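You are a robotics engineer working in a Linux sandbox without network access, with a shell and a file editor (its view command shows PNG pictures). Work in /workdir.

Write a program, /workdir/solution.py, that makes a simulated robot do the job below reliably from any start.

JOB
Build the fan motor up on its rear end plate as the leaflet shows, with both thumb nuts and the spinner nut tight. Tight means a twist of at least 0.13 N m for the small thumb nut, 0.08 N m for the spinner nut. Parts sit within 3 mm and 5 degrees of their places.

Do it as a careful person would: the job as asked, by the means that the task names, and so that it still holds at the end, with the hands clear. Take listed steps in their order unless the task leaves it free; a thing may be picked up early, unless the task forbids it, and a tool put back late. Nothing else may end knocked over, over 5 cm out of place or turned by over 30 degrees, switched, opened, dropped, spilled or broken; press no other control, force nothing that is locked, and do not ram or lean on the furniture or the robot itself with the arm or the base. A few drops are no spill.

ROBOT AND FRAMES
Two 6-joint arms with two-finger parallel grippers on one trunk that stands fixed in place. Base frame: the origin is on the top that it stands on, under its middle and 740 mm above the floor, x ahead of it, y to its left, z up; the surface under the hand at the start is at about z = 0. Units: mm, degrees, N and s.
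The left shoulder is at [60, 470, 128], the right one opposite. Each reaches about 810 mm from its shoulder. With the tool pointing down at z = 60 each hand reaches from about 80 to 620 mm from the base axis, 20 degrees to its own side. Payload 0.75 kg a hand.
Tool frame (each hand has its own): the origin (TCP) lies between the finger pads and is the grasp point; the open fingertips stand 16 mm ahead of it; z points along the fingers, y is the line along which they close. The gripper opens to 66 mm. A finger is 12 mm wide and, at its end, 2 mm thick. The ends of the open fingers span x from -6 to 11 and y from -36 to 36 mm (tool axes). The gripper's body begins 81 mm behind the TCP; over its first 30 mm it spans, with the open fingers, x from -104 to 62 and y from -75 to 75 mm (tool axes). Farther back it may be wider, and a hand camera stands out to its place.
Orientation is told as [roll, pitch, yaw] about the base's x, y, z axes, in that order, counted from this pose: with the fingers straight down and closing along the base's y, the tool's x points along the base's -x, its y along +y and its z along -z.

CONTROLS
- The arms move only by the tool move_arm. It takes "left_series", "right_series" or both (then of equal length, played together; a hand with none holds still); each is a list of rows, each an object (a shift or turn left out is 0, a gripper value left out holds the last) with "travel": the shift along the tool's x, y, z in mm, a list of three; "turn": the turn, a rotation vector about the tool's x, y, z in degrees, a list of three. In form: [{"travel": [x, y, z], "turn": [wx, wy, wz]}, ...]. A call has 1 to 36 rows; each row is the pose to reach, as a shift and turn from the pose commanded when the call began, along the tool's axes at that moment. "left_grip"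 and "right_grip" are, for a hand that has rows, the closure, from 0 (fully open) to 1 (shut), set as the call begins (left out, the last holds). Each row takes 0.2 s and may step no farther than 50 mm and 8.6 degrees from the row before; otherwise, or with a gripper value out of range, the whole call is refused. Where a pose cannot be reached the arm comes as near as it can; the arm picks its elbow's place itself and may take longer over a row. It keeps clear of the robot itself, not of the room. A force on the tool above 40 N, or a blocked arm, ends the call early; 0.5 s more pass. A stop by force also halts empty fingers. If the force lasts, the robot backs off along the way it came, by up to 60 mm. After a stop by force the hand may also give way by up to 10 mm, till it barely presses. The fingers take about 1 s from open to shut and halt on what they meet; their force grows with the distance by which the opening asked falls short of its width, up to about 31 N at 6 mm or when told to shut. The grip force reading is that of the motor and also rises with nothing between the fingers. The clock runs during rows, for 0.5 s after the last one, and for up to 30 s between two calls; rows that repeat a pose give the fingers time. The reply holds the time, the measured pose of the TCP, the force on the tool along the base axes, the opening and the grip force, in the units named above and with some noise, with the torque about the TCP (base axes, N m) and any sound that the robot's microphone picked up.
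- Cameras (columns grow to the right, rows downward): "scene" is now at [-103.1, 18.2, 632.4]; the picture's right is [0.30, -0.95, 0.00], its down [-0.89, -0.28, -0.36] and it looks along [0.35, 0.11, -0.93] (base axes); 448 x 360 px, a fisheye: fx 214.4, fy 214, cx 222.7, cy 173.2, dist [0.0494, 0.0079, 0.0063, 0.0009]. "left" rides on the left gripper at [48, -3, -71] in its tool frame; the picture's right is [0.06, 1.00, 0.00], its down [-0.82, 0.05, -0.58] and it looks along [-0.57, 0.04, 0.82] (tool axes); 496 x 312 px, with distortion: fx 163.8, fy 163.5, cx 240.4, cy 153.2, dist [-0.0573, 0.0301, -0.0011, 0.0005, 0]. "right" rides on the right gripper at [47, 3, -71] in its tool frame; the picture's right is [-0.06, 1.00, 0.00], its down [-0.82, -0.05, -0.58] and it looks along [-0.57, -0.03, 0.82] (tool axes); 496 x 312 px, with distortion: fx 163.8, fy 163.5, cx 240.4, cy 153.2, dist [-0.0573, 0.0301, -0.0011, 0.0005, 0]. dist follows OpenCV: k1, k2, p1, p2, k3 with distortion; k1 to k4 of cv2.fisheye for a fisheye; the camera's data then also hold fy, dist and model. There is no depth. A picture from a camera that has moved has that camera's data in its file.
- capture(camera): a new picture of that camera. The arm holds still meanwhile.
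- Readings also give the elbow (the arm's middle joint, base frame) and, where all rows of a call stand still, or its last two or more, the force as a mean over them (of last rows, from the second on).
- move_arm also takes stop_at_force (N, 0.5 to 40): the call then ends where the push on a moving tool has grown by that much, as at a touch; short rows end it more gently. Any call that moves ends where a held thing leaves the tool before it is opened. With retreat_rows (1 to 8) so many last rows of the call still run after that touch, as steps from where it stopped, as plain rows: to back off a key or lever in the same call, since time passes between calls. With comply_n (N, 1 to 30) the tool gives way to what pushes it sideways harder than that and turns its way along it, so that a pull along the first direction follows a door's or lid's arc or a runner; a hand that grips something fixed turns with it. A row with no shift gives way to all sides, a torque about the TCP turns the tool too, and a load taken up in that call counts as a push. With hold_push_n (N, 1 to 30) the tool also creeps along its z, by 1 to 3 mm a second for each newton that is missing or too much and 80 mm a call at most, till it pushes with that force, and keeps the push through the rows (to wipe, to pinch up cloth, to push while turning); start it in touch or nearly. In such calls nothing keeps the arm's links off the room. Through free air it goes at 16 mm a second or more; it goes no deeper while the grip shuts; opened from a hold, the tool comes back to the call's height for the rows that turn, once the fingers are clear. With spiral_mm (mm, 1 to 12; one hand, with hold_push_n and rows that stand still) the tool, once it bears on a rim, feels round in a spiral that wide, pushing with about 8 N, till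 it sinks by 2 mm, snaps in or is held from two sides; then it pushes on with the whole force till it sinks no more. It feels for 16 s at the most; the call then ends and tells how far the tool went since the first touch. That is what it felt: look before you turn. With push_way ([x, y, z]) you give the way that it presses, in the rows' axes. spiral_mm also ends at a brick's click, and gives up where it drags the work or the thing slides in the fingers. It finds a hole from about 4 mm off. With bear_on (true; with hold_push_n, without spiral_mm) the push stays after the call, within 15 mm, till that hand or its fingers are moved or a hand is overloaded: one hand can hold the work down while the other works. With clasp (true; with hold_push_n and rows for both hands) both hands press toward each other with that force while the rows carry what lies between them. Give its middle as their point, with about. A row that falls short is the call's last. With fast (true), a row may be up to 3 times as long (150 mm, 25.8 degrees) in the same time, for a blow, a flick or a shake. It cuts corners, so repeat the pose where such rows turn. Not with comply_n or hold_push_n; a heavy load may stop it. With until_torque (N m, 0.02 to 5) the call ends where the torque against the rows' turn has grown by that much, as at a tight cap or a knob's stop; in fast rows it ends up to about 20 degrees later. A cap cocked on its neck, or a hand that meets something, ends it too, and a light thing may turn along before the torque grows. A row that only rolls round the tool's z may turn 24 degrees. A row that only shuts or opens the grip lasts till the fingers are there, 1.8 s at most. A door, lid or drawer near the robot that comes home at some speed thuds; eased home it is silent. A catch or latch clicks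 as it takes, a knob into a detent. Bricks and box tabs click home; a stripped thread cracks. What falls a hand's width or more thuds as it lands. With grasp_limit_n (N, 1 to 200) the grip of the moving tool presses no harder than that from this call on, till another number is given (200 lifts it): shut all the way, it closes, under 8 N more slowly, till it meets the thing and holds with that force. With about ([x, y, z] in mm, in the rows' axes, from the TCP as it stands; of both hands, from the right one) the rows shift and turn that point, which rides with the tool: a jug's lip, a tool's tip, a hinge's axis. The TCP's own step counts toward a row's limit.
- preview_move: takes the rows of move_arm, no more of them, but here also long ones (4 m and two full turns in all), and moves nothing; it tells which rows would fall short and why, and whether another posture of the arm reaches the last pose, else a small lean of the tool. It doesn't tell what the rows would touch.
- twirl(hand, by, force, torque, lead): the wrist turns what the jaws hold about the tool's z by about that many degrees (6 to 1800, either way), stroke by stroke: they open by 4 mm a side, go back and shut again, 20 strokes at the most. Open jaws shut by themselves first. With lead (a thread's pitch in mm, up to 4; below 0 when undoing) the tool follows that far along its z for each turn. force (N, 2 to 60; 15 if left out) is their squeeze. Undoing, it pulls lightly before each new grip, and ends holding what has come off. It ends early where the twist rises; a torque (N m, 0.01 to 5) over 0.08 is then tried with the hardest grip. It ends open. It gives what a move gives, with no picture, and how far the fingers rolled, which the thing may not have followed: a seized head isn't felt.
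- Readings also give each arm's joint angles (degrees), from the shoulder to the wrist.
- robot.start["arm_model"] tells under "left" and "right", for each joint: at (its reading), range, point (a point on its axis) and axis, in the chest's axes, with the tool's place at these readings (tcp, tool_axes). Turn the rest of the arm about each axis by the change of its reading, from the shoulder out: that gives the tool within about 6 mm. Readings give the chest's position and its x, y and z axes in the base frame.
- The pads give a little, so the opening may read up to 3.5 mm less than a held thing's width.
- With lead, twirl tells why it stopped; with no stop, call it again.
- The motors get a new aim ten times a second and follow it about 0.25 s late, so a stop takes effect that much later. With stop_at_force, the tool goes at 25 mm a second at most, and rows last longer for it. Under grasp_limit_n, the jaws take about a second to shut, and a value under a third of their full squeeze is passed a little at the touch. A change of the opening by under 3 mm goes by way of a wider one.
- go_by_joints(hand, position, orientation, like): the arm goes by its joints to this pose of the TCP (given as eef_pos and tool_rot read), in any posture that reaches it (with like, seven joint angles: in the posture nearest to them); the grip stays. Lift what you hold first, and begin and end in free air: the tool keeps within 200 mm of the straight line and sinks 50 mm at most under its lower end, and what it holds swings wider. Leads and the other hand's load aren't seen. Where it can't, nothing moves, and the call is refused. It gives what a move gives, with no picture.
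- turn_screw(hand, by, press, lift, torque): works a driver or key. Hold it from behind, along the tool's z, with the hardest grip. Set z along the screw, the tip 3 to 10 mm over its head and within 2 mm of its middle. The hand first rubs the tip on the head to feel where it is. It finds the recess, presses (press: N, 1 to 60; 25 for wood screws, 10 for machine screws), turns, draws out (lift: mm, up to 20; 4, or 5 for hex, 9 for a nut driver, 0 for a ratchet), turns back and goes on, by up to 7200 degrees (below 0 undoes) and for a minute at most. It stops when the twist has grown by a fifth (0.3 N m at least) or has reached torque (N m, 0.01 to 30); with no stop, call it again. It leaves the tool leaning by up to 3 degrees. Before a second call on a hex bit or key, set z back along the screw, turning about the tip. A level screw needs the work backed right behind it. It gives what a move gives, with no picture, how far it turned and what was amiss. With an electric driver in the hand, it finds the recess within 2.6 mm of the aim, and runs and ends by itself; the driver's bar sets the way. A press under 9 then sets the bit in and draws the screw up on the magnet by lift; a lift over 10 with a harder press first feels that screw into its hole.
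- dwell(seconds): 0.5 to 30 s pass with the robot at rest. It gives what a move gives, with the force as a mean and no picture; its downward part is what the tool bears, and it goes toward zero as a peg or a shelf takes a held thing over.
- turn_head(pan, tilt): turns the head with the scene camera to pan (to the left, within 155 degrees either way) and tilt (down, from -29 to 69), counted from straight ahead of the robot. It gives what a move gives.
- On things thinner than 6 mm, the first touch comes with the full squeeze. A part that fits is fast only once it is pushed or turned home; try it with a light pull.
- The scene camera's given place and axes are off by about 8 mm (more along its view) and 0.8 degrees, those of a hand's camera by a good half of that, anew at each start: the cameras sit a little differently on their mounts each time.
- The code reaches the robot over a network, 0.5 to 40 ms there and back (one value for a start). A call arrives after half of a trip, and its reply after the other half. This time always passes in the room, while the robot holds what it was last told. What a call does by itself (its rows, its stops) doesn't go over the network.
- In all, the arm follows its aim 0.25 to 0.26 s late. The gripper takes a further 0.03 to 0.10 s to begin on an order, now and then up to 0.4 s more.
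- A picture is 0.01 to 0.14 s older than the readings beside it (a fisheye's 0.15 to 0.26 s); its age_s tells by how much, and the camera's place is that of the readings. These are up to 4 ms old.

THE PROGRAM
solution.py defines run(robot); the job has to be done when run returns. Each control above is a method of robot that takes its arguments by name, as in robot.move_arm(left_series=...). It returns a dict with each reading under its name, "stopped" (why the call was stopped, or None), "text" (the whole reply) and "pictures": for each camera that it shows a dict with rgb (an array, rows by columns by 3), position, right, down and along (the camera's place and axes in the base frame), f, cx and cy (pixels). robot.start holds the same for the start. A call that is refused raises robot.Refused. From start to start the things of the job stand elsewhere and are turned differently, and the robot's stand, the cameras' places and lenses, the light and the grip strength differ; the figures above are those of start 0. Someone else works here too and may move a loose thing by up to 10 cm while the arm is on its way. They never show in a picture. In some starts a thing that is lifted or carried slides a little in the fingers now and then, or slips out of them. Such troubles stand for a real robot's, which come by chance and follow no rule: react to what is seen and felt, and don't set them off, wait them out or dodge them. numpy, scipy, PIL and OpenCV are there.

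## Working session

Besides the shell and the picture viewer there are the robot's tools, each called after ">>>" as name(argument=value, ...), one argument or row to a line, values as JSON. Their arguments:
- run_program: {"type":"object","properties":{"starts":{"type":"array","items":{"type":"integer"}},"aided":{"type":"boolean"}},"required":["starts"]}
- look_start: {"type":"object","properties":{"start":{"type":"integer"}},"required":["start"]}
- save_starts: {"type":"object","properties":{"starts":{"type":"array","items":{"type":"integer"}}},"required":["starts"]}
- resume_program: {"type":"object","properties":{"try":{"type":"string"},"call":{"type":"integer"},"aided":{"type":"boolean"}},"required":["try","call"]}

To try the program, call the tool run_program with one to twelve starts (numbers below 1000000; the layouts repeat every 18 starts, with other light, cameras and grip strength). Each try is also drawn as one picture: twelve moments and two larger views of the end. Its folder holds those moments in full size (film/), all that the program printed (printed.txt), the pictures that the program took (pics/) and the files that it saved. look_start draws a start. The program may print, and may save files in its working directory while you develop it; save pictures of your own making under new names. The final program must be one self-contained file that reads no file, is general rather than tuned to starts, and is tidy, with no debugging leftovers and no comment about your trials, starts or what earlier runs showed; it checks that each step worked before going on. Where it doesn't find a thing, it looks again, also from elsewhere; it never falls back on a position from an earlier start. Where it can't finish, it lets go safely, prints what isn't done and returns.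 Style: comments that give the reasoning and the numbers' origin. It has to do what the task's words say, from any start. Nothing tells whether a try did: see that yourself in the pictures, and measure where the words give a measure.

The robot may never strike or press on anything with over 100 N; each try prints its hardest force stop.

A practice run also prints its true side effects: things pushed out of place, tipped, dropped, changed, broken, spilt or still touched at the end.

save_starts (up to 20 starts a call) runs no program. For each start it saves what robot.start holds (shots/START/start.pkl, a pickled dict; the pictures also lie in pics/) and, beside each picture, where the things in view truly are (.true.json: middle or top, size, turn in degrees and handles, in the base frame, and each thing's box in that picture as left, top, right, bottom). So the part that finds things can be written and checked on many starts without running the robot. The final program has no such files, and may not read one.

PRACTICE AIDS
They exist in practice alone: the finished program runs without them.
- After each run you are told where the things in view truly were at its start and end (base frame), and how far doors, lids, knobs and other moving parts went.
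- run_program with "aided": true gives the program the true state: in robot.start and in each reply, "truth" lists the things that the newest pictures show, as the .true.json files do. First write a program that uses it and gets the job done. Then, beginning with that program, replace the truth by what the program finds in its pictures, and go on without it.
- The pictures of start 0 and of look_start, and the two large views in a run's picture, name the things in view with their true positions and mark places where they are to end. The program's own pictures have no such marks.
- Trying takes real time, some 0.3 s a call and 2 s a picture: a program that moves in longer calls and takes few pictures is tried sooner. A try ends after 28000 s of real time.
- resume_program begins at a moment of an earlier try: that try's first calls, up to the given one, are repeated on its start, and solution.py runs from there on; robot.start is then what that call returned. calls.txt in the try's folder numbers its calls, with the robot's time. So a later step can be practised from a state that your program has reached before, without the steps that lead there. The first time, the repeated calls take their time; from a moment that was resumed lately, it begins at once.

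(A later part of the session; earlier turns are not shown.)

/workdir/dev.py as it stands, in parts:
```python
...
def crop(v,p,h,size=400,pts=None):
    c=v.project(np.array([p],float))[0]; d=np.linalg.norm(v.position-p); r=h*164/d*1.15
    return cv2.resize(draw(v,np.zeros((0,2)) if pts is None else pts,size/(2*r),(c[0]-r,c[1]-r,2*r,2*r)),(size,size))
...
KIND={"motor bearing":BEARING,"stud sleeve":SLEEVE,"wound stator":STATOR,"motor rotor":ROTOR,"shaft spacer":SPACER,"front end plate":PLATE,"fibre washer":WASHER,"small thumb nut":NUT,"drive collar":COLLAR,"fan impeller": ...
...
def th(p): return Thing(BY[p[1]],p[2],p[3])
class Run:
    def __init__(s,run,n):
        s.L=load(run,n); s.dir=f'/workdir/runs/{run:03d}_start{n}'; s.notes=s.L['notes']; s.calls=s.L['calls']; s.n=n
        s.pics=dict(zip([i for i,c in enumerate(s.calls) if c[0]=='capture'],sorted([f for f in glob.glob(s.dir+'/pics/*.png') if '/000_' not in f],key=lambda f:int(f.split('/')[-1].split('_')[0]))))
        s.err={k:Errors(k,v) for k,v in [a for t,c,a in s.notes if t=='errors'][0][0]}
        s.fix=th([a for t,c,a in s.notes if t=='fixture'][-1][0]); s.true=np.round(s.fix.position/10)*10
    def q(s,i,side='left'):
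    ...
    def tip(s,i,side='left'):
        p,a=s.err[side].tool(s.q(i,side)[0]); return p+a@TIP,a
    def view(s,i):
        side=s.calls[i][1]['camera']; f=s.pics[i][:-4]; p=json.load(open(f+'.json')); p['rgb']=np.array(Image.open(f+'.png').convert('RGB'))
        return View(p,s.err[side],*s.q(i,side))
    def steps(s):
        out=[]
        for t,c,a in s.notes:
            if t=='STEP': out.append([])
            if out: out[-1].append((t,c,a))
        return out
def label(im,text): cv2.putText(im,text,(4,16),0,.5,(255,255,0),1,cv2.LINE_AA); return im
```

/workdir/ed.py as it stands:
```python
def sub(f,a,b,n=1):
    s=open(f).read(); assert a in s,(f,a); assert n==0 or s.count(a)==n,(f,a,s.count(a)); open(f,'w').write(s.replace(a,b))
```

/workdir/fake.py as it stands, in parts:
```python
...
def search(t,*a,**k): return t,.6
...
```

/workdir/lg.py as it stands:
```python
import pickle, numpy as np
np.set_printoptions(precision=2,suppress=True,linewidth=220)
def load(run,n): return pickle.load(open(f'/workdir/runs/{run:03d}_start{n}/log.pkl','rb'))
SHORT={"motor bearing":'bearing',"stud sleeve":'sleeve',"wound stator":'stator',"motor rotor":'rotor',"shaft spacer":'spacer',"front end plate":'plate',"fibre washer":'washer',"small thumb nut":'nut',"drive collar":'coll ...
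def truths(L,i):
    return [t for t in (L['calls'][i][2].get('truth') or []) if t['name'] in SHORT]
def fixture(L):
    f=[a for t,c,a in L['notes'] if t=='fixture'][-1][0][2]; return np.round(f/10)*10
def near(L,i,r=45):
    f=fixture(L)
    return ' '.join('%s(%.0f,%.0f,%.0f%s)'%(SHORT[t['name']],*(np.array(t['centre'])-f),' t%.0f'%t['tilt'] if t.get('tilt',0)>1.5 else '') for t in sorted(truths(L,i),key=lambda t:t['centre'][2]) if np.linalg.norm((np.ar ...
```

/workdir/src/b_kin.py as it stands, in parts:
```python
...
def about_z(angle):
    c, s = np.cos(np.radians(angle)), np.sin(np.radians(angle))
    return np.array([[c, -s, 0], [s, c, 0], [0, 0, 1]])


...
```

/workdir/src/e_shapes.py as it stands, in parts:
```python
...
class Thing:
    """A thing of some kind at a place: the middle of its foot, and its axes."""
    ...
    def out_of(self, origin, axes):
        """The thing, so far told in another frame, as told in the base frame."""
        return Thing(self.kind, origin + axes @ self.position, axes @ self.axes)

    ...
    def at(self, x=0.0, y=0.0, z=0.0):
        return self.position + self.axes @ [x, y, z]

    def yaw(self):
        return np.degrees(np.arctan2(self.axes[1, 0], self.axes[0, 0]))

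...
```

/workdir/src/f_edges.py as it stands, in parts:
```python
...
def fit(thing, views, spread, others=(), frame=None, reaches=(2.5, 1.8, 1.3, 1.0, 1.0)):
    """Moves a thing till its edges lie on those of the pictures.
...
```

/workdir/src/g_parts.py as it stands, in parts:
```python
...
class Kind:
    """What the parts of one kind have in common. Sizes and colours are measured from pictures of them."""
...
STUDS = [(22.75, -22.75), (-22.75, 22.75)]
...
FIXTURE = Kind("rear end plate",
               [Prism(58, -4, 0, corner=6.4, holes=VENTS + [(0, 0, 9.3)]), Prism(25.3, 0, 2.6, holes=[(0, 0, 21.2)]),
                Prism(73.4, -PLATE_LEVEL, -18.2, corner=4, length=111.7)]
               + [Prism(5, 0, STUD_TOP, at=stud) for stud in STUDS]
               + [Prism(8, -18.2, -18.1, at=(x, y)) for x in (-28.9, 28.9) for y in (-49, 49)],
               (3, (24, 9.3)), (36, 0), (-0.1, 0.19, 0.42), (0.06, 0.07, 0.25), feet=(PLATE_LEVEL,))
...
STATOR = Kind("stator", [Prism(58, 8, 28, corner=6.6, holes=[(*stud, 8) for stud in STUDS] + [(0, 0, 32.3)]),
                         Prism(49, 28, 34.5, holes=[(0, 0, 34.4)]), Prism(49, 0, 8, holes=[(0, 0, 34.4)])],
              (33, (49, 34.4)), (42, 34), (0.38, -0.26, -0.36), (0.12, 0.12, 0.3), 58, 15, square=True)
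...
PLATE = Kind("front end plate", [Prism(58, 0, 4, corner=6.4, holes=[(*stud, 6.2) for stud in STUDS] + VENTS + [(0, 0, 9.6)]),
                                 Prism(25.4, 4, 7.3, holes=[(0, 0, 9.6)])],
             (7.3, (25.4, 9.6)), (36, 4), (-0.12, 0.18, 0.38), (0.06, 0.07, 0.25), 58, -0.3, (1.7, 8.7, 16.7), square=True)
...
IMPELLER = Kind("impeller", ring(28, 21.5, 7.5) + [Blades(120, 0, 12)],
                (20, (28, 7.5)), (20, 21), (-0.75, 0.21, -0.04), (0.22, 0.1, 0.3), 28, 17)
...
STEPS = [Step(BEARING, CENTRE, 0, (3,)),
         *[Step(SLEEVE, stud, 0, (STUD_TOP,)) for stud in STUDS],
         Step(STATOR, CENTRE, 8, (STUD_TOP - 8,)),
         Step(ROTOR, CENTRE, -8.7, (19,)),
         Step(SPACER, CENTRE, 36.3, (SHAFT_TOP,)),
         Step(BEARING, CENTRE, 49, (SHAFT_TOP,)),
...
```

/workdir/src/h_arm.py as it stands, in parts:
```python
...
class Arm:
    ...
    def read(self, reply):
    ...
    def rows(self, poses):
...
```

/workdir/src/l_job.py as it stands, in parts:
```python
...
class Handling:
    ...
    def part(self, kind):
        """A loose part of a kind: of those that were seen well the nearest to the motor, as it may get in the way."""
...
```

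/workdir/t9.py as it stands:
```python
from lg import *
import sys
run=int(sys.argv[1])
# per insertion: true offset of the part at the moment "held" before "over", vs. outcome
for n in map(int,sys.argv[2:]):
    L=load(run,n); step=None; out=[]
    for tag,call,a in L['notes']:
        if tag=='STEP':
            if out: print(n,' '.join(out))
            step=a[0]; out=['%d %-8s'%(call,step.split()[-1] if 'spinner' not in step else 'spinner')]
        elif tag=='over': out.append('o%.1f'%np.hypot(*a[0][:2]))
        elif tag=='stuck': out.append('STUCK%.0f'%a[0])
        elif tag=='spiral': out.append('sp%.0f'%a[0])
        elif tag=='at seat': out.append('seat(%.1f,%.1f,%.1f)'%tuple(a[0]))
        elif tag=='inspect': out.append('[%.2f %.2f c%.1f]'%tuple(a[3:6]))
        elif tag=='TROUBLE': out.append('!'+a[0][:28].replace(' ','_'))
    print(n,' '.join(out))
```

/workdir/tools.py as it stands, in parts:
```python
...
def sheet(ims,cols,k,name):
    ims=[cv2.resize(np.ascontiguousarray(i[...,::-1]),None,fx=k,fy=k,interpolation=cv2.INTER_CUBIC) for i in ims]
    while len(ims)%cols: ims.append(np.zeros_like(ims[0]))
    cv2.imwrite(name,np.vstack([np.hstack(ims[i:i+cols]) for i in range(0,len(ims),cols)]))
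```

View /workdir/v/a.png

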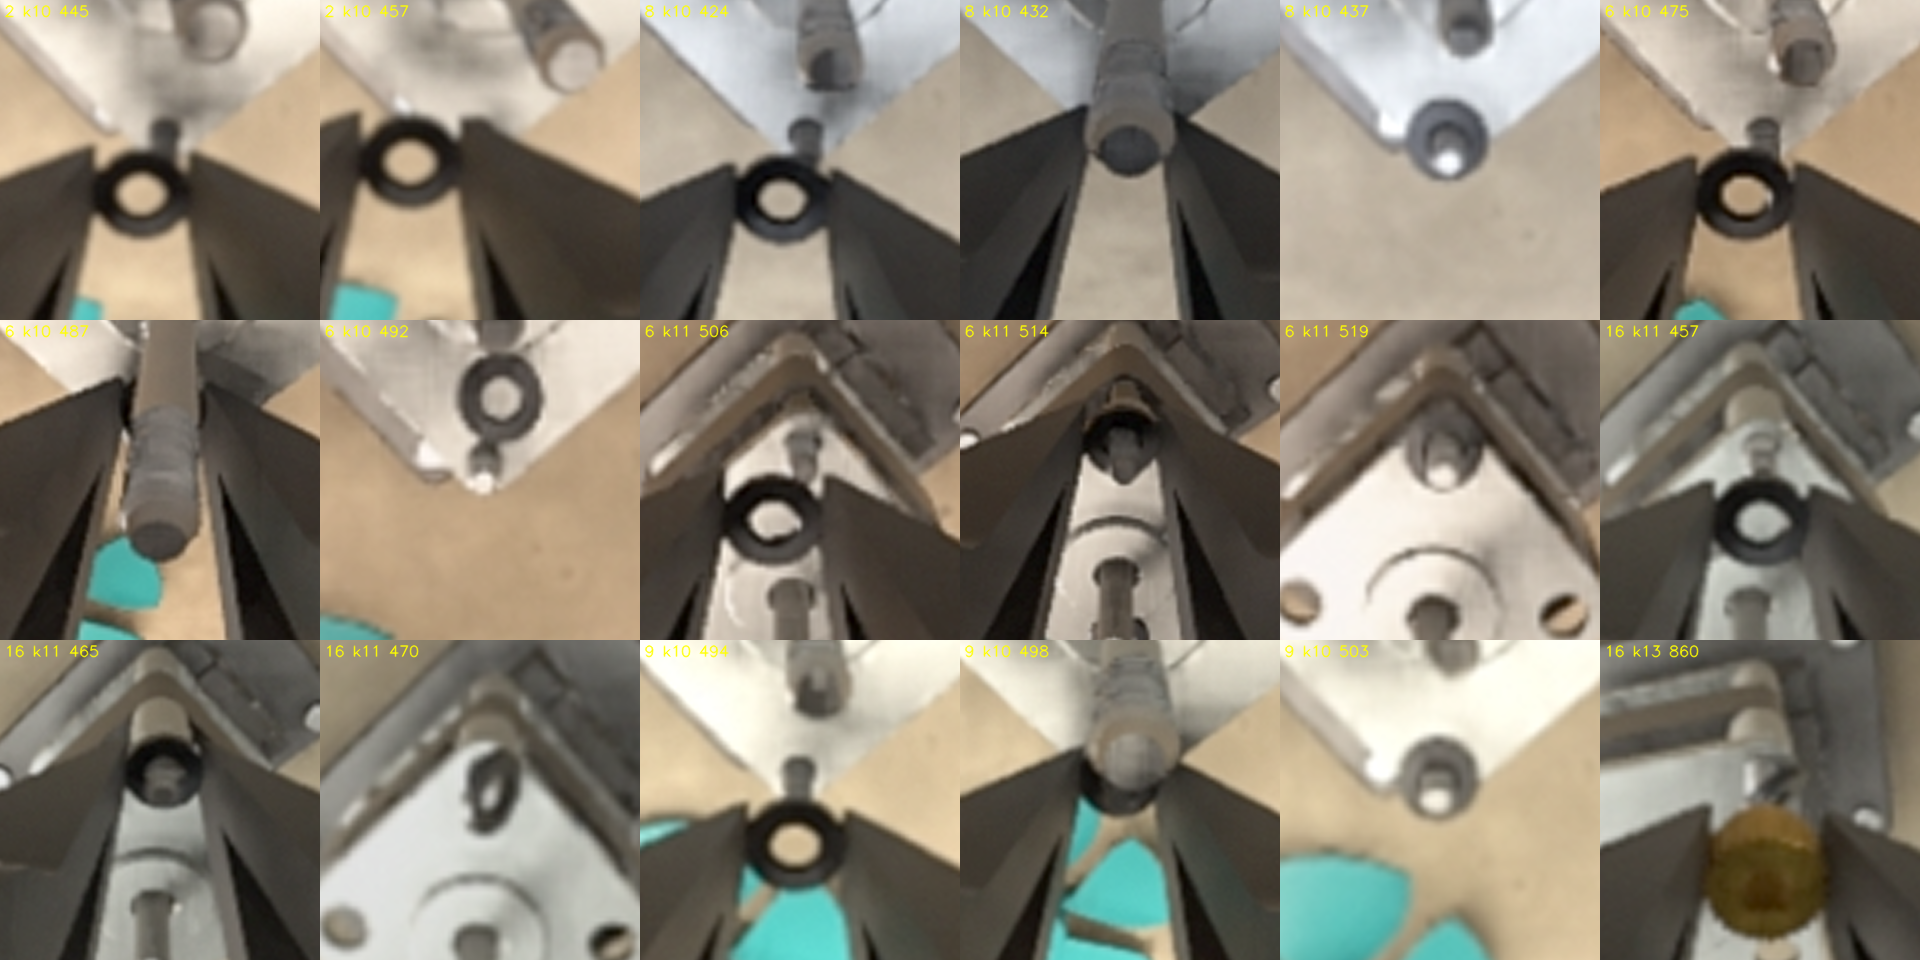

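```bash
cd /workdir && cat > t12.py <<'EOF'
exec(open('/workdir/dev.py').read())
NAME={v:k for k,v in KIND.items()}
run=int(sys.argv[1]); allr={}
for n in map(int,sys.argv[2:]):
    R=Run(run,n); rows=[]
    for k,S in enumerate(R.steps()):
        st=STEPS[k]; i=[j for j,(t,c,a) in enumerate(S) if t=='over']
        if not i: continue
        t,c,a=[x for x in S[:i[0]] if x[0]=='held'][-1]
        held=th(a[0]); held.position=held.position+a[1]; tip,ax=R.tip(c); part=held.out_of(tip,ax)
        tr=[x for x in truths(R.L,c) if x['name']==NAME[st.kind] and np.linalg.norm(np.array(x['centre'][:2])-part.position[:2])<12 and x['centre'][2]>part.position[2]-5]
        if not tr: continue
        x=tr[0]; e=part.at(z=x['size'][2]/2)-R.fix.position-(np.array(x['centre'])-R.true)
        e2=e@about_z(-45)*[-1,1,1]
        rows.append('%s %4.1f %4.1f %4.1f'%(st.kind.name.split()[-1][:4] if k!=16 else 'spin',*e2)); allr.setdefault(k,[]).append(e2)
    print(n,'fixyaw %.1f'%R.fix.yaw(),' | '.join(rows))
for k,e in allr.items(): print(k,STEPS[k].kind.name,np.mean(e,0),np.std(e,0))
EOF
python t12.py 23 0 2 3 5 6 7 8 9 14 16
```

```text
0 fixyaw -0.2 bear -0.1  0.1 -0.8 | slee -0.7 -0.2 -0.2 | slee -0.7  0.3 -0.3 | stat -0.8 -0.6 -0.9 | roto -0.3 -0.0  0.2 | spac -0.6  0.0 -0.6 | bear -0.1  0.5  0.6 | slee -0.2  0.2 -0.6 | slee -0.3  0.3 -0.4 | plat  0.3 -0.4  1.0 | wash -0.0  0.9 -1.0 | wash -0.3  0.4 -1.0 | nut -0.3 -0.0 -0.5 | nut  0.4  0.0 -0.7 | coll -1.4  0.0 -1.1 | impe -0.7  0.3 -1.0 | spin  0.5 -0.2 -0.7
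2 fixyaw 0.6 bear -0.6 -0.1 -0.9 | slee -0.3  1.1 -0.4 | slee -0.5  0.6 -2.0 | stat  0.7  0.7 -1.5 | roto -0.9  0.7 -1.6 | spac  0.3  0.9 -0.1 | bear -0.4  0.8 -0.5 | slee -0.1  0.9 -0.5 | slee -0.6  0.4 -1.9 | plat  0.0  1.5  0.2 | wash  0.7  1.6  0.3 | wash  0.6  0.3 -1.0 | nut -0.1  1.8 -1.6 | nut  0.4  0.2 -1.3 | coll -0.4  0.5 -1.6 | impe  1.0  0.4  0.7 | spin  1.0  0.6  0.3
3 fixyaw -0.4 bear -0.8  0.0 -0.2 | slee -0.8  0.6 -0.7 | slee -0.3  0.7  0.9 | stat -0.4  1.6 -1.1 | roto -1.0  1.1 -0.5 | spac -0.8  0.3  1.0 | bear -0.2  1.3  0.4 | slee -0.7  1.2  0.7 | slee  0.1  1.2  1.1
5 fixyaw -0.0 bear -0.1  0.1 -0.1 | slee -1.5  0.6 -0.1 | slee -1.1  0.8  0.1 | stat  0.1  0.5 -0.8 | roto -0.7  0.0  0.3 | spac -0.5  1.2  0.3 | bear -0.6 -0.2  0.0 | slee -0.9  0.7 -0.4 | slee -0.2  0.6  0.3
6 fixyaw -0.2 bear -0.5  0.6 -1.6 | slee -0.6  0.0 -0.3 | slee -1.1  0.8 -1.8 | stat -0.4  0.5 -0.2 | roto -2.2  0.6 -1.5 | spac -0.2  1.4 -0.1 | bear -0.6  1.4 -1.4 | slee -0.6  0.4 -0.6 | plat -0.5  1.3  0.3 | wash  0.0  1.0  0.1 | wash  0.2  0.5 -0.5 | nut -1.5  1.1 -2.2
7 fixyaw 0.0 bear  6.5 -6.9  0.0 | slee  6.4 -6.0  0.2 | slee  6.6 -6.0 -0.6 | stat  7.4 -5.8 -0.3
8 fixyaw 0.3 bear -0.7  0.9  0.3 | slee -0.7  1.5  0.5 | slee -1.2  2.2 -0.4 | stat -0.5  1.5  0.2 | roto -1.0  1.4  1.0 | spac  0.0  1.4  2.0 | bear  1.3  2.2  2.5 | slee -1.1  1.5 -1.0 | slee  1.0  2.0  3.4 | plat -1.2  1.6  4.2 | wash  0.6  1.2  1.8 | wash  0.6  1.1  1.7 | nut -0.9  1.6 -1.3 | nut -0.1  0.3  1.2 | coll -2.0  2.6 -2.2 | impe -0.5  2.0 -2.2 | spin  1.5  2.0 -1.7
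9 fixyaw 0.3 bear -0.9 -0.0 -0.2 | slee -0.1 -0.4  0.6 | slee -1.3 -0.5 -1.3 | stat -0.1  0.8 -0.5 | roto -1.2 -0.2 -0.1 | spac -0.2 -1.1  1.0 | bear -1.1 -0.3 -1.0 | slee -1.3 -0.3 -1.1 | slee  0.5 -0.8  2.1 | plat -0.6 -1.2 -0.2 | wash -1.0 -0.1 -1.6
14 fixyaw -0.2 bear -0.8  0.4 -0.3 | slee -1.0  0.4 -1.6 | slee  0.0  0.4  0.6 | stat -0.7  1.4 -0.3 | roto -0.2  0.3 -0.8 | spac -0.4  0.9 -0.5 | bear -0.6  1.3 -0.3
16 fixyaw -0.1 bear -0.8  0.5 -1.1 | slee -0.7 -0.1 -1.2 | slee -0.2 -0.0 -0.5 | stat  0.0 -0.2 -0.7 | roto -0.6  0.7 -0.8 | spac -0.3  0.3 -0.5 | bear -1.1  0.6 -0.7 | slee -0.1 -0.2 -1.5 | slee -0.3  0.7 -1.1 | plat  0.3  0.4  1.4 | wash -0.5  0.9 -1.5 | wash -0.5  0.4 -0.5 | nut -0.5  0.6 -1.4 | nut  0.0  0.8 -1.2
0 bearing [ 0.13 -0.45 -0.5 ] [2.15 2.16 0.57]
1 sleeve [-0.   -0.25 -0.32] [2.17 2.   0.66]
2 sleeve [ 0.02 -0.07 -0.55] [2.23 2.07 0.9 ]
3 stator [ 0.53  0.04 -0.62] [2.33 2.07 0.47]
4 rotor [-0.89  0.51 -0.44] [0.57 0.5  0.8 ]
5 red spacer [-0.3   0.59  0.27] [0.32 0.78 0.83]
6 bearing [-0.38  0.85 -0.04] [0.67 0.76 1.08]
7 sleeve [-0.63  0.56 -0.62] [0.43 0.61 0.62]
8 sleeve [0.03 0.63 0.52] [0.52 0.8  1.7 ]
9 front end plate [-0.27  0.5   1.15] [0.53 1.05 1.46]
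10 washer [-0.04  0.9  -0.31] [0.58 0.52 1.19]
11 washer [ 0.1   0.54 -0.26] [0.46 0.27 0.98]
12 thumb nut [-0.65  1.   -1.4 ] [0.49 0.67 0.54]
13 thumb nut [ 0.17  0.32 -0.5 ] [0.23 0.29 1.03]
14 blue collar [-1.27  1.04 -1.65] [0.68 1.09 0.46]
15 impeller [-0.04  0.89 -0.83] [0.77 0.76 1.19]
16 spinner nut [ 0.99  0.81 -0.73] [0.39 0.93 0.81]
```

```bash
cd /workdir && cat src/d_calib.py
```

```text
# --------------------------------------------------------------- calibration

def feature_tracks(views):
    """Spots seen in three or more views. Each is a list of (number of the view, ray in its camera)."""
    sift = cv2.SIFT_create(contrastThreshold=0.015, enable_precise_upscale=True)
    rays, descriptors = [], []
    for view in views:
        keys, found = sift.detectAndCompute(cv2.cvtColor(view.rgb, cv2.COLOR_RGB2GRAY), view.free())
        small = [i for i, key in enumerate(keys) if key.size < 8]     # large ones shift with the perspective
        rays.append(view.local_rays([keys[i].pt for i in small]) if len(small) > 1 else None)
        descriptors.append(found[small] if len(small) > 1 else None)
    parent = {}

    def root(node):
        while parent.setdefault(node, node) != node:
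            node = parent[node]
        return node

    for i, one in enumerate(views):
        for j, other in enumerate(views[:i]):
            if rays[i] is None or rays[j] is None:
                continue
            pairs = np.array([(best.queryIdx, best.trainIdx)
                              for best, second in cv2.BFMatcher().knnMatch(descriptors[i], descriptors[j], k=2)
                              if best.distance < 0.7 * second.distance]).reshape(-1, 2).astype(int)
            a, b = rays[i][pairs[:, 0]], rays[j][pairs[:, 1]]
            # Two rays of one spot lie in a plane with the baseline, to within the readings' error.
            normal = np.cross(a @ one.axes.T, one.position - other.position)
            near = abs((normal * (b @ other.axes.T)).sum(1)) < 0.15 * np.linalg.norm(normal, axis=1)
            if near.sum() < 10:
                continue
            a, b, pairs = a[near], b[near], pairs[near]
            _, good = cv2.findEssentialMat(a[:, :2] / a[:, 2:], b[:, :2] / b[:, 2:], np.eye(3), cv2.RANSAC, 0.999, 0.004)
            if good is not None and good.sum() >= 9:
                for x, y in pairs[good[:, 0] > 0]:
                    parent[root((i, x))] = root((j, y))
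    groups = {}
    for node in list(parent):
        groups.setdefault(root(node), []).append(node)
    return [[(i, rays[i][k]) for i, k in g] for g in groups.values() if len(g) >= 3 and len(dict(g)) == len(g)]


def triangulate(origins, rays, spots, weights):
    """The point nearest to the rays of each spot."""
    across = (np.eye(3) - rays[:, :, None] * rays[:, None, :]) * weights[:, None, None]
    terms = np.concatenate([across.reshape(-1, 9), np.einsum("nij,nj->ni", across, origins)], axis=1)
    sums = np.stack([np.bincount(spots, column) for column in terms.T], axis=1)
    return np.linalg.solve(sums[:, :9].reshape(-1, 3, 3) + 1e-12 * np.eye(3), sums[:, 9:, None])[..., 0]


def finger_shift(views, errors):
    """How far the open fingers show from where they should, in the tool frame."""
    # In the median of many pictures the fingers stay and the background is gone.
    median = np.uint8(np.median([view.rgb for view in views], axis=0))
    view = View({**views[0].picture, "rgb": median}, errors, views[0].q, FULL_OPENING)
    view.position, view.axes = errors.mount()
    outline = np.vstack([line(a + 0.1 * (b - a), a + 0.85 * (b - a), 1.0)
                         for a, b in (NEAR_EDGE, FAR_EDGE, (FAR_EDGE[0], NEAR_EDGE[0] * [1, 0, 1]))])
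    outline[:, 1] += FULL_OPENING / 2
    outline = np.vstack([outline, outline * [1, -1, 1, 1, -1, 1]])
    points, tangents = outline[:, :3] + TIP, outline[:, 3:]
    normals = edge_pixels(view, points, tangents)[1]
    level, deep = np.arange(-2, 2.1, 0.5), np.arange(-8, 8.1, 0.5)
    shifts = np.array([(x, y, z) for x in level for y in level for z in deep])
    shift = shifts[edge_strength(view, view.project(points + shifts[:, None]), normals).sum(1).argmax()]
    for _ in range(4):
        pixels = view.project(points + shift)
        distance, strength = nearest_edges(view, pixels, normals, 1.0)
        slope = ((view.project(points + shift + 0.01 * np.eye(3)[:, None]) - pixels) * normals).sum(2).T / 0.01
        weight = np.sqrt(strength / (1 + (distance / 0.4)**2))
        shift = shift + np.linalg.lstsq(slope * weight[:, None], distance * weight, rcond=None)[0]
    return shift


class Calibration:
    """Finds both arms' errors from views with open fingers, by making the views agree on where spots are."""

    def __init__(self, views, errors):
        self.views, self.errors = views, errors
        self.tracks = feature_tracks(views)
        self.levels = [np.nan] * len(self.tracks)
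        self.expected, self.spread = np.zeros((2, len(Errors.SPREAD))), np.tile(Errors.SPREAD, (2, 1))
        self.adjust(8, 8, 4, 2, 1, 0.6)
        # The spots tell poorly how high a camera sits on its hand; the fingers in its picture tell it well.
        for row, (side, each) in enumerate(errors.items()):
            each.values[12] -= finger_shift([view for view in views if view.side == side], each)[2]
            self.expected[row, 12], self.spread[row, 12] = each.values[12], 0.05
        self.adjust(2, 0.6)

    def add_landmarks(self, things):
        """Parts that stand on the table are spots whose height is known."""
        for thing in things:
            top, track = thing.kind.rings[0], []
            for view in nearest_views(self.views, thing, 12):
                seen, share = fit(thing, [view], [2, 2, 0, 0, 0, 0], reaches=(1.5, 1, 1))
                ray = (seen.at(z=top) - view.position) @ view.axes
                if share > 0.45:
                    track.append((self.views.index(view), ray / np.linalg.norm(ray)))
            if len(track) >= 4:
                self.tracks.append(track)
                self.levels.append(min(thing.kind.feet, key=lambda foot: abs(foot - thing.position[2])) + top)
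        self.adjust(2, 1, 0.5, 0.4)

    def adjust(self, *tolerances):
        """One round for each tolerance (pixels); rays that miss by more count less."""
        seen_in = np.array([number for track in self.tracks for number, _ in track])
        local = np.array([ray for track in self.tracks for _, ray in track])
        spots = np.repeat(np.arange(len(self.tracks)), [len(track) for track in self.tracks])
        levels, spread = np.array(self.levels), self.spread.ravel()

        def misfit(values):
            trial = {side: Errors(side, v) for side, v in zip(self.errors, np.split(values, 2))}
            poses = [trial[view.side].camera(view.q) for view in self.views]
            origins = np.array([p for p, _ in poses])[seen_in]
            rays = np.einsum("nij,nj->ni", np.array([a for _, a in poses])[seen_in], local)
            points = triangulate(origins, rays, spots, weights)
            ways = points[spots] - origins
            ranges = np.linalg.norm(ways, axis=1)
            return np.cross(rays, ways) / ranges[:, None] * self.views[0].matrix[0, 0], ranges, points

        def residuals(values):
            off, _, points = misfit(values)
            return np.r_[(off * np.sqrt(trust)[:, None]).ravel() / tolerance, (values - self.expected.ravel()) / spread,
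                         np.arcsinh((points[:, 2] - levels)[~np.isnan(levels)] / tolerance)]

        values = np.concatenate([each.values for each in self.errors.values()])
        weights = np.ones(len(spots))
        for tolerance in tolerances:
            off, ranges, _ = misfit(values)
            trust = 1 / (1 + (off**2).sum(1) / tolerance**2)
            weights = trust * (200 / np.maximum(ranges, 100))**2
            values = least_squares(residuals, values, x_scale=spread, max_nfev=2).x
        for each, found in zip(self.errors.values(), np.split(values, 2)):
            each.values = found
        for view in self.views:
            view.place(self.errors[view.side])
        off, _, points = misfit(values)
        self.points = points[np.bincount(spots, np.linalg.norm(off, axis=1) > 0.8) == 0]
```

```bash
cd /workdir && cat > t13.py <<'EOF'
exec(open('/workdir/dev.py').read())
ims=[]
for k in (4,9,14):
  for n in [0,2,3,5,6,8,9,14,16]:
    R=Run(23,n); S=R.steps()
    cs=[c for t,c,a in S[k] if t=='inspect'] if len(S)>k else []
    if not cs: continue
    v=R.view(cs[-1]); p=R.fix.at(z=112)
    ims.append(label(crop(v,p,12,270),f'{n} k{k}'))
for n in [0,2,3,5,6,8,9,14,16]:
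    R=Run(23,n); c=[c for t,c,a in R.steps()[0] if t=='inspect'][0]; v=R.view(c)
    ims.append(label(crop(v,R.fix.at(*STUDS[n%2],64),10,270),f'{n} stud'))
sheet(ims,7,1,'v/a.png')
EOF
python t13.py
```

```text
(no output)
```

View /workdir/v/a.png

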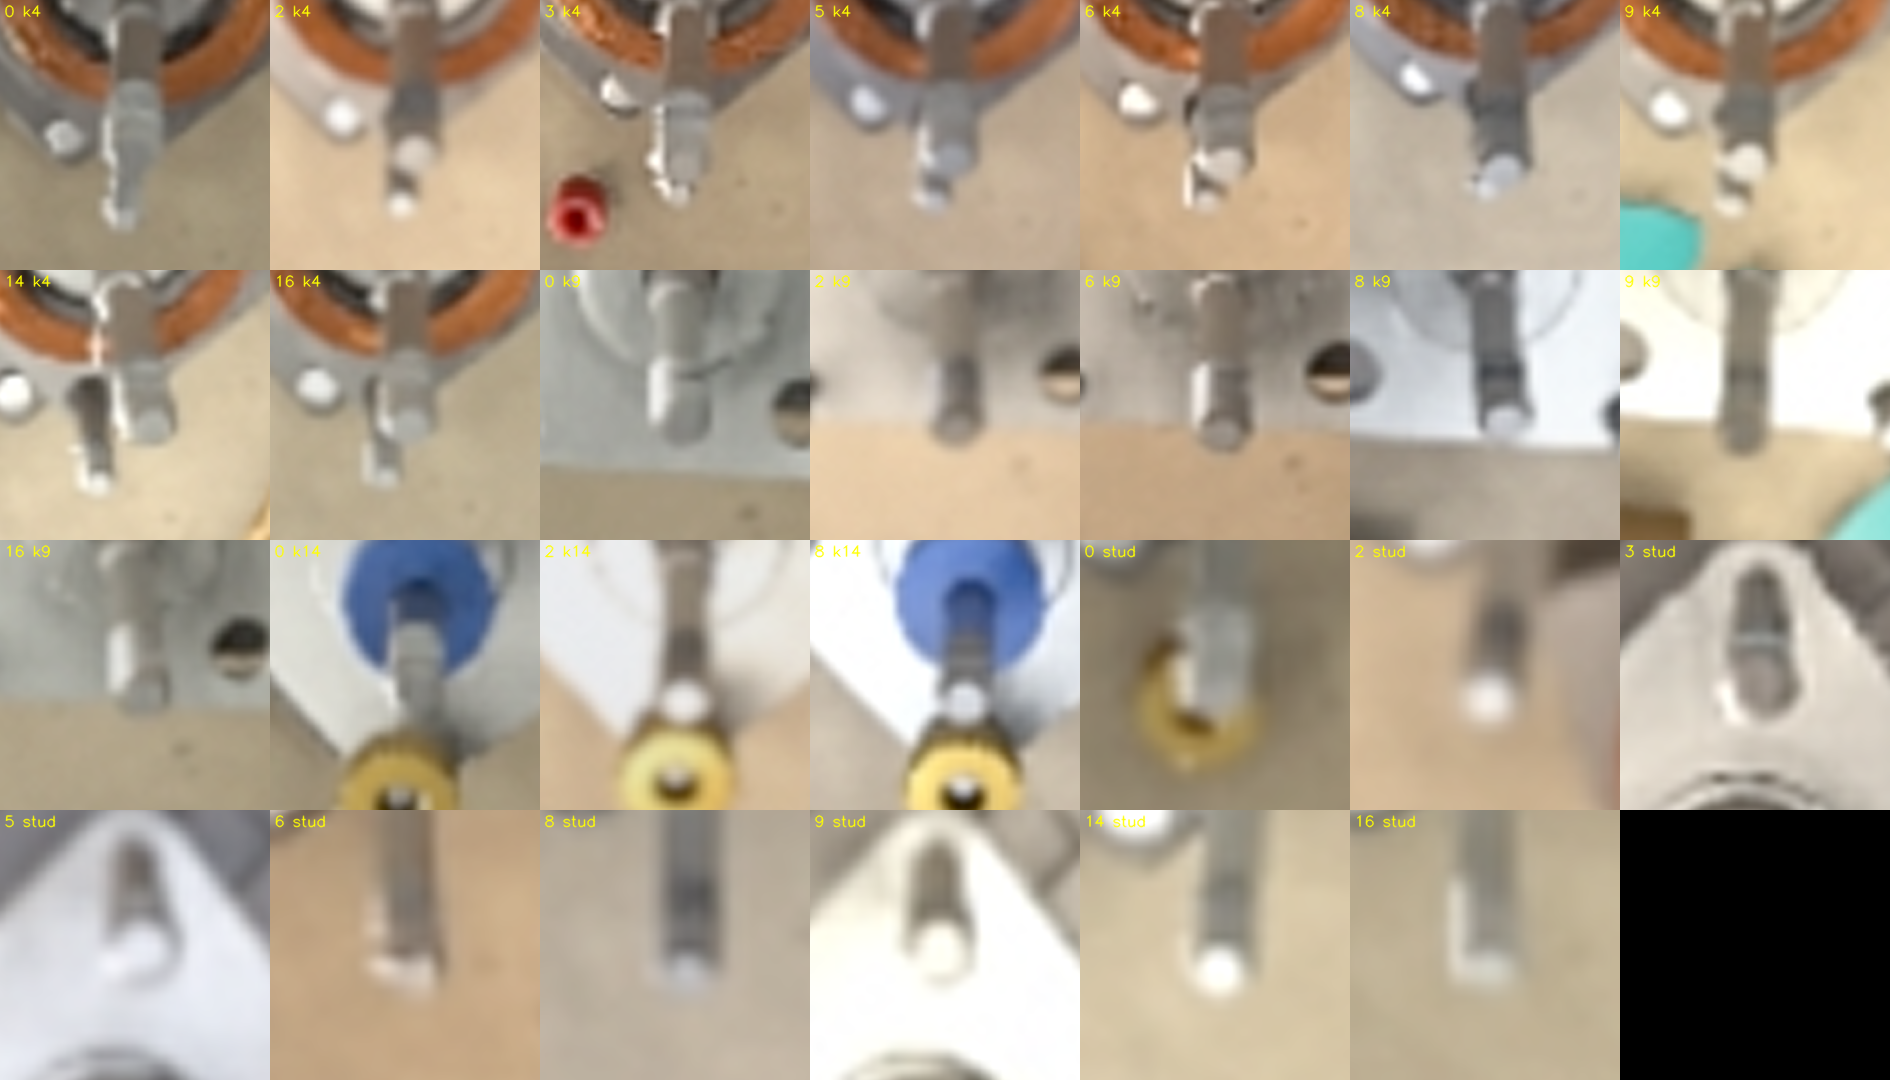

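```bash
cd /workdir
python - <<'EOF'
from ed import sub
sub('dev.py',"s.true=np.round(s.fix.position/10)*10","s.true=np.array([min((260,310),key=lambda x:abs(x-s.fix.position[0])),round((s.fix.position[1]-30)/50)*50+30,30.])")
EOF
cat > t14.py <<'EOF'
exec(open('/workdir/dev.py').read())
import copy
NAME={v:k for k,v in KIND.items()}
def moved(solid,at,z):
    s=copy.copy(solid); d=np.r_[at,z]
    s.offsets=s.offsets+s.normals@d; s.holes=[(x+at[0],y+at[1],w) for x,y,w in s.holes]; s.top+=z
    if isinstance(s,Prism): s.at=s.at+at; s.bottom+=z
    else: s.centre=s.centre+d
    return s
def stack(k,fix,low=-99):
    shape=list(FIXTURE.shape)+[moved(s,np.array(st.at),st.seat) for st in STEPS[:k] for s in st.kind.shape]
    return Thing(Kind('stack',shape,(),(),(),()),fix.position,fix.axes)
if __name__=='__main__':
  res={}
  for n,last in [(0,6),(2,14),(3,6),(5,6),(6,10),(7,3),(8,16),(9,10),(14,6),(16,12)]:
    R=Run(23,n); rows=[]
    for k,S in enumerate(R.steps()[:last+1]):
        st=STEPS[k]; i=[j for j,(t,c,a) in enumerate(S) if t=='over']
        if not i: continue
        t,c,a=[x for x in S[:i[0]] if x[0]=='held'][-1]
        held=th(a[0]); held.position=held.position+a[1]; tip,ax=R.tip(c); part=held.out_of(tip,ax)
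        tr=[x for x in truths(R.L,c) if x['name']==NAME[st.kind] and np.linalg.norm(np.array(x['centre'][:2])-part.position[:2])<12 and x['centre'][2]>part.position[2]-5]
        if not tr or st.kind in(STATOR,PLATE,IMPELLER): continue
        x=tr[0]; e=part.at(z=x['size'][2]/2)-R.fix.position-(np.array(x['centre'])-R.true)
        v=R.view(c); s=stack(k,R.fix); f=about_z(-45)
        s1=search(s,[v],3,others=[part])[0]
        g,share=fit(s1,[v],[2,2,.01,0,0,.01],[part]); d=(g.at(*st.at,st.entries[0])-s.at(*st.at,st.entries[0]))
        g2,share2=fit(g,[v],[2,2,2,0,0,.7],[part]); d2=(g2.at(*st.at,st.entries[0])-s.at(*st.at,st.entries[0]))
        g3,share2=fit(g2,[v],[2,2,2,.5,.5,.7],[part]); d3=(g3.at(*st.at,st.entries[0])-s.at(*st.at,st.entries[0]))
        T=lambda e:e@f*[-1,1,1]
        res.setdefault(k,[]).append(np.r_[T(e),T(e-d),T(e-d2),T(e-d3),share])
        rows.append('%d:(%.1f %.1f)'%(k,*T(e-d2)[:2]))
    print(n,' '.join(rows))
  for k,e in res.items(): print(k,STEPS[k].kind.name[:6],len(e),np.mean(e,0).round(1),np.std(e,0).round(1))
  e=np.vstack(list(res.values())); print(e.mean(0),e.std(0))
EOF
python t14.py
```

```text
0 0:(-0.1 -0.3) 1:(-0.4 -0.4) 2:(-1.1 0.2) 4:(-0.2 -0.1) 5:(-0.8 -0.2) 6:(-0.1 0.4)
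2 0:(-0.1 -0.4) 1:(0.1 0.9) 2:(-0.1 0.2) 4:(-0.7 0.4) 5:(0.8 0.5) 6:(-0.4 0.3) 7:(0.2 0.6) 8:(-0.4 -0.2) 10:(0.3 0.5) 11:(0.6 0.3) 12:(-0.4 1.1) 13:(0.3 -0.5) 14:(-0.2 0.2)
3 0:(-0.0 -0.1) 1:(-0.3 0.6) 2:(-0.3 0.7) 4:(-0.6 1.3) 5:(-0.5 0.4) 6:(0.0 0.9)
5 0:(-0.3 -0.5) 1:(-1.0 0.3) 2:(-1.1 0.5) 4:(-0.5 -0.3) 5:(-0.4 0.7) 6:(-0.6 -0.4)
6 0:(-0.3 0.5) 1:(-0.0 -0.2) 2:(-0.8 0.7) 4:(-1.7 0.4) 5:(-0.0 1.0) 6:(-0.2 0.7) 7:(-0.2 0.1) 10:(0.4 0.2)
7 0:(-0.1 -0.0) 1:(-0.2 0.9) 2:(-0.5 1.1)
8 0:(-0.7 0.9) 1:(-0.7 1.1) 2:(-0.9 2.0) 4:(-1.6 1.3) 5:(0.4 0.9) 6:(1.5 1.9) 7:(-0.8 1.0) 8:(0.9 1.8) 10:(0.6 0.2) 11:(0.7 0.7) 12:(-1.3 0.9) 13:(-0.2 -0.9) 14:(-1.6 1.6) 16:(3.3 2.9)
9 0:(-0.7 0.1) 1:(0.3 -0.5) 2:(-1.5 -0.3) 4:(-1.0 0.0) 5:(0.1 -0.8) 6:(-0.7 -0.3) 7:(-1.4 -0.2) 8:(0.4 -0.8) 10:(-1.2 0.3)
14 0:(-0.5 0.5) 1:(-0.5 0.3) 2:(0.2 0.4) 4:(0.3 0.4) 5:(-0.3 0.7) 6:(-0.3 0.7)
16 0:(-0.6 0.2) 1:(-0.6 -0.2) 2:(-0.2 -0.1) 4:(-0.8 0.3) 5:(-0.5 -0.1) 6:(-1.3 0.3) 7:(-0.4 -0.3) 8:(-0.8 0.5) 10:(-0.8 0.3) 11:(-0.7 0.2) 12:(-0.7 1.5)
0 bearin 10 [-0.6  0.3 -0.5 -0.4  0.1 -0.5 -0.3  0.1 -0.1 -0.2 -0.   0.   0.7] [0.3 0.3 0.6 0.2 0.4 0.6 0.3 0.4 0.4 0.2 0.4 0.4 0. ]
1 sleeve 10 [-0.7  0.5 -0.3 -0.4  0.3 -0.3 -0.3  0.3  0.1 -0.8  0.2  0.   0.8] [0.4 0.6 0.7 0.4 0.5 0.7 0.4 0.5 0.8 0.5 0.5 0.7 0. ]
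2 sleeve 10 [-0.7  0.6 -0.5 -0.6  0.5 -0.5 -0.6  0.5 -0.4  0.4 -0.  -1.   0.7] [0.4 0.7 0.9 0.5 0.6 0.9 0.5 0.6 0.9 0.5 0.6 0.8 0. ]
4 rotor 9 [-0.9  0.5 -0.4 -0.7  0.5 -0.4 -0.7  0.4  0.1 -0.7  0.3  0.4  0.6] [0.6 0.5 0.8 0.6 0.5 0.8 0.6 0.5 0.7 0.6 0.5 1.  0. ]
5 red sp 9 [-0.3  0.6  0.3 -0.2  0.4  0.3 -0.1  0.3  1.8 -0.  -0.   2.   0.6] [0.3 0.8 0.8 0.5 0.6 0.8 0.5 0.5 1.  0.9 0.3 1.4 0. ]
6 bearin 9 [-0.4  0.8 -0.  -0.3  0.6 -0.  -0.2  0.5  1.3 -0.2  0.2  1.5  0.5] [0.7 0.8 1.1 0.7 0.6 1.1 0.7 0.6 1.  1.5 0.8 1.5 0. ]
7 sleeve 5 [-0.6  0.5 -0.9 -0.6  0.3 -0.9 -0.5  0.2  0.1 -0.5  0.2  0.1  0.5] [0.5 0.7 0.3 0.4 0.5 0.3 0.6 0.5 1.2 0.5 0.5 0.9 0. ]
8 sleeve 4 [0.2 0.6 0.7 0.  0.3 0.7 0.  0.3 0.9 0.2 0.1 0.7 0.6] [0.6 1.  2.2 0.7 0.9 2.2 0.6 1.  1.8 0.8 0.5 1.7 0. ]
10 washer 5 [-0.   0.9 -0.2 -0.2  0.4 -0.2 -0.1  0.3 -0.1 -0.3  0.2 -0.4  0.6] [0.6 0.6 1.3 0.7 0.1 1.3 0.7 0.1 1.4 0.7 0.2 1.4 0.1]
11 washer 3 [ 0.2  0.6  0.1  0.2  0.3  0.1  0.2  0.4 -0.2  0.4 -0.1 -0.4  0.6] [0.5 0.3 1.2 0.7 0.2 1.2 0.6 0.2 0.8 0.5 0.1 0.5 0. ]
12 thumb  3 [-0.5  1.3 -1.4 -0.8  1.  -1.4 -0.8  1.2 -1.8 -0.8  1.3 -1.8  0.6] [0.4 0.5 0.1 0.4 0.3 0.1 0.4 0.3 0.2 0.3 0.5 0.1 0. ]
13 thumb  2 [ 0.1  0.2 -0.   0.1 -0.8 -0.   0.1 -0.7  0.  -0.  -1.2 -0.8  0.5] [0.3 0.  1.3 0.  0.2 1.3 0.2 0.2 0.8 0.  0.  0.7 0. ]
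14 blue c 2 [-1.2  1.5 -1.9 -0.9  0.9 -1.9 -0.9  0.9 -1.5 -0.7  0.2 -1.5  0.6] [0.8 1.  0.3 0.7 0.7 0.3 0.7 0.7 0.7 0.6 0.5 0.8 0. ]
16 spinne 1 [ 1.5  2.  -1.7  2.9  2.6 -1.7  3.3  2.9 -3.5  3.5  3.2 -4.7  0.6] [0. 0. 0. 0. 0. 0. 0. 0. 0. 0. 0. 0. 0.]
[-0.47  0.63 -0.35 -0.35  0.39 -0.34 -0.32  0.39  0.2  -0.19  0.16  0.13  0.63] [0.62 0.71 1.08 0.69 0.65 1.08 0.72 0.67 1.33 0.94 0.67 1.52 0.09]
```

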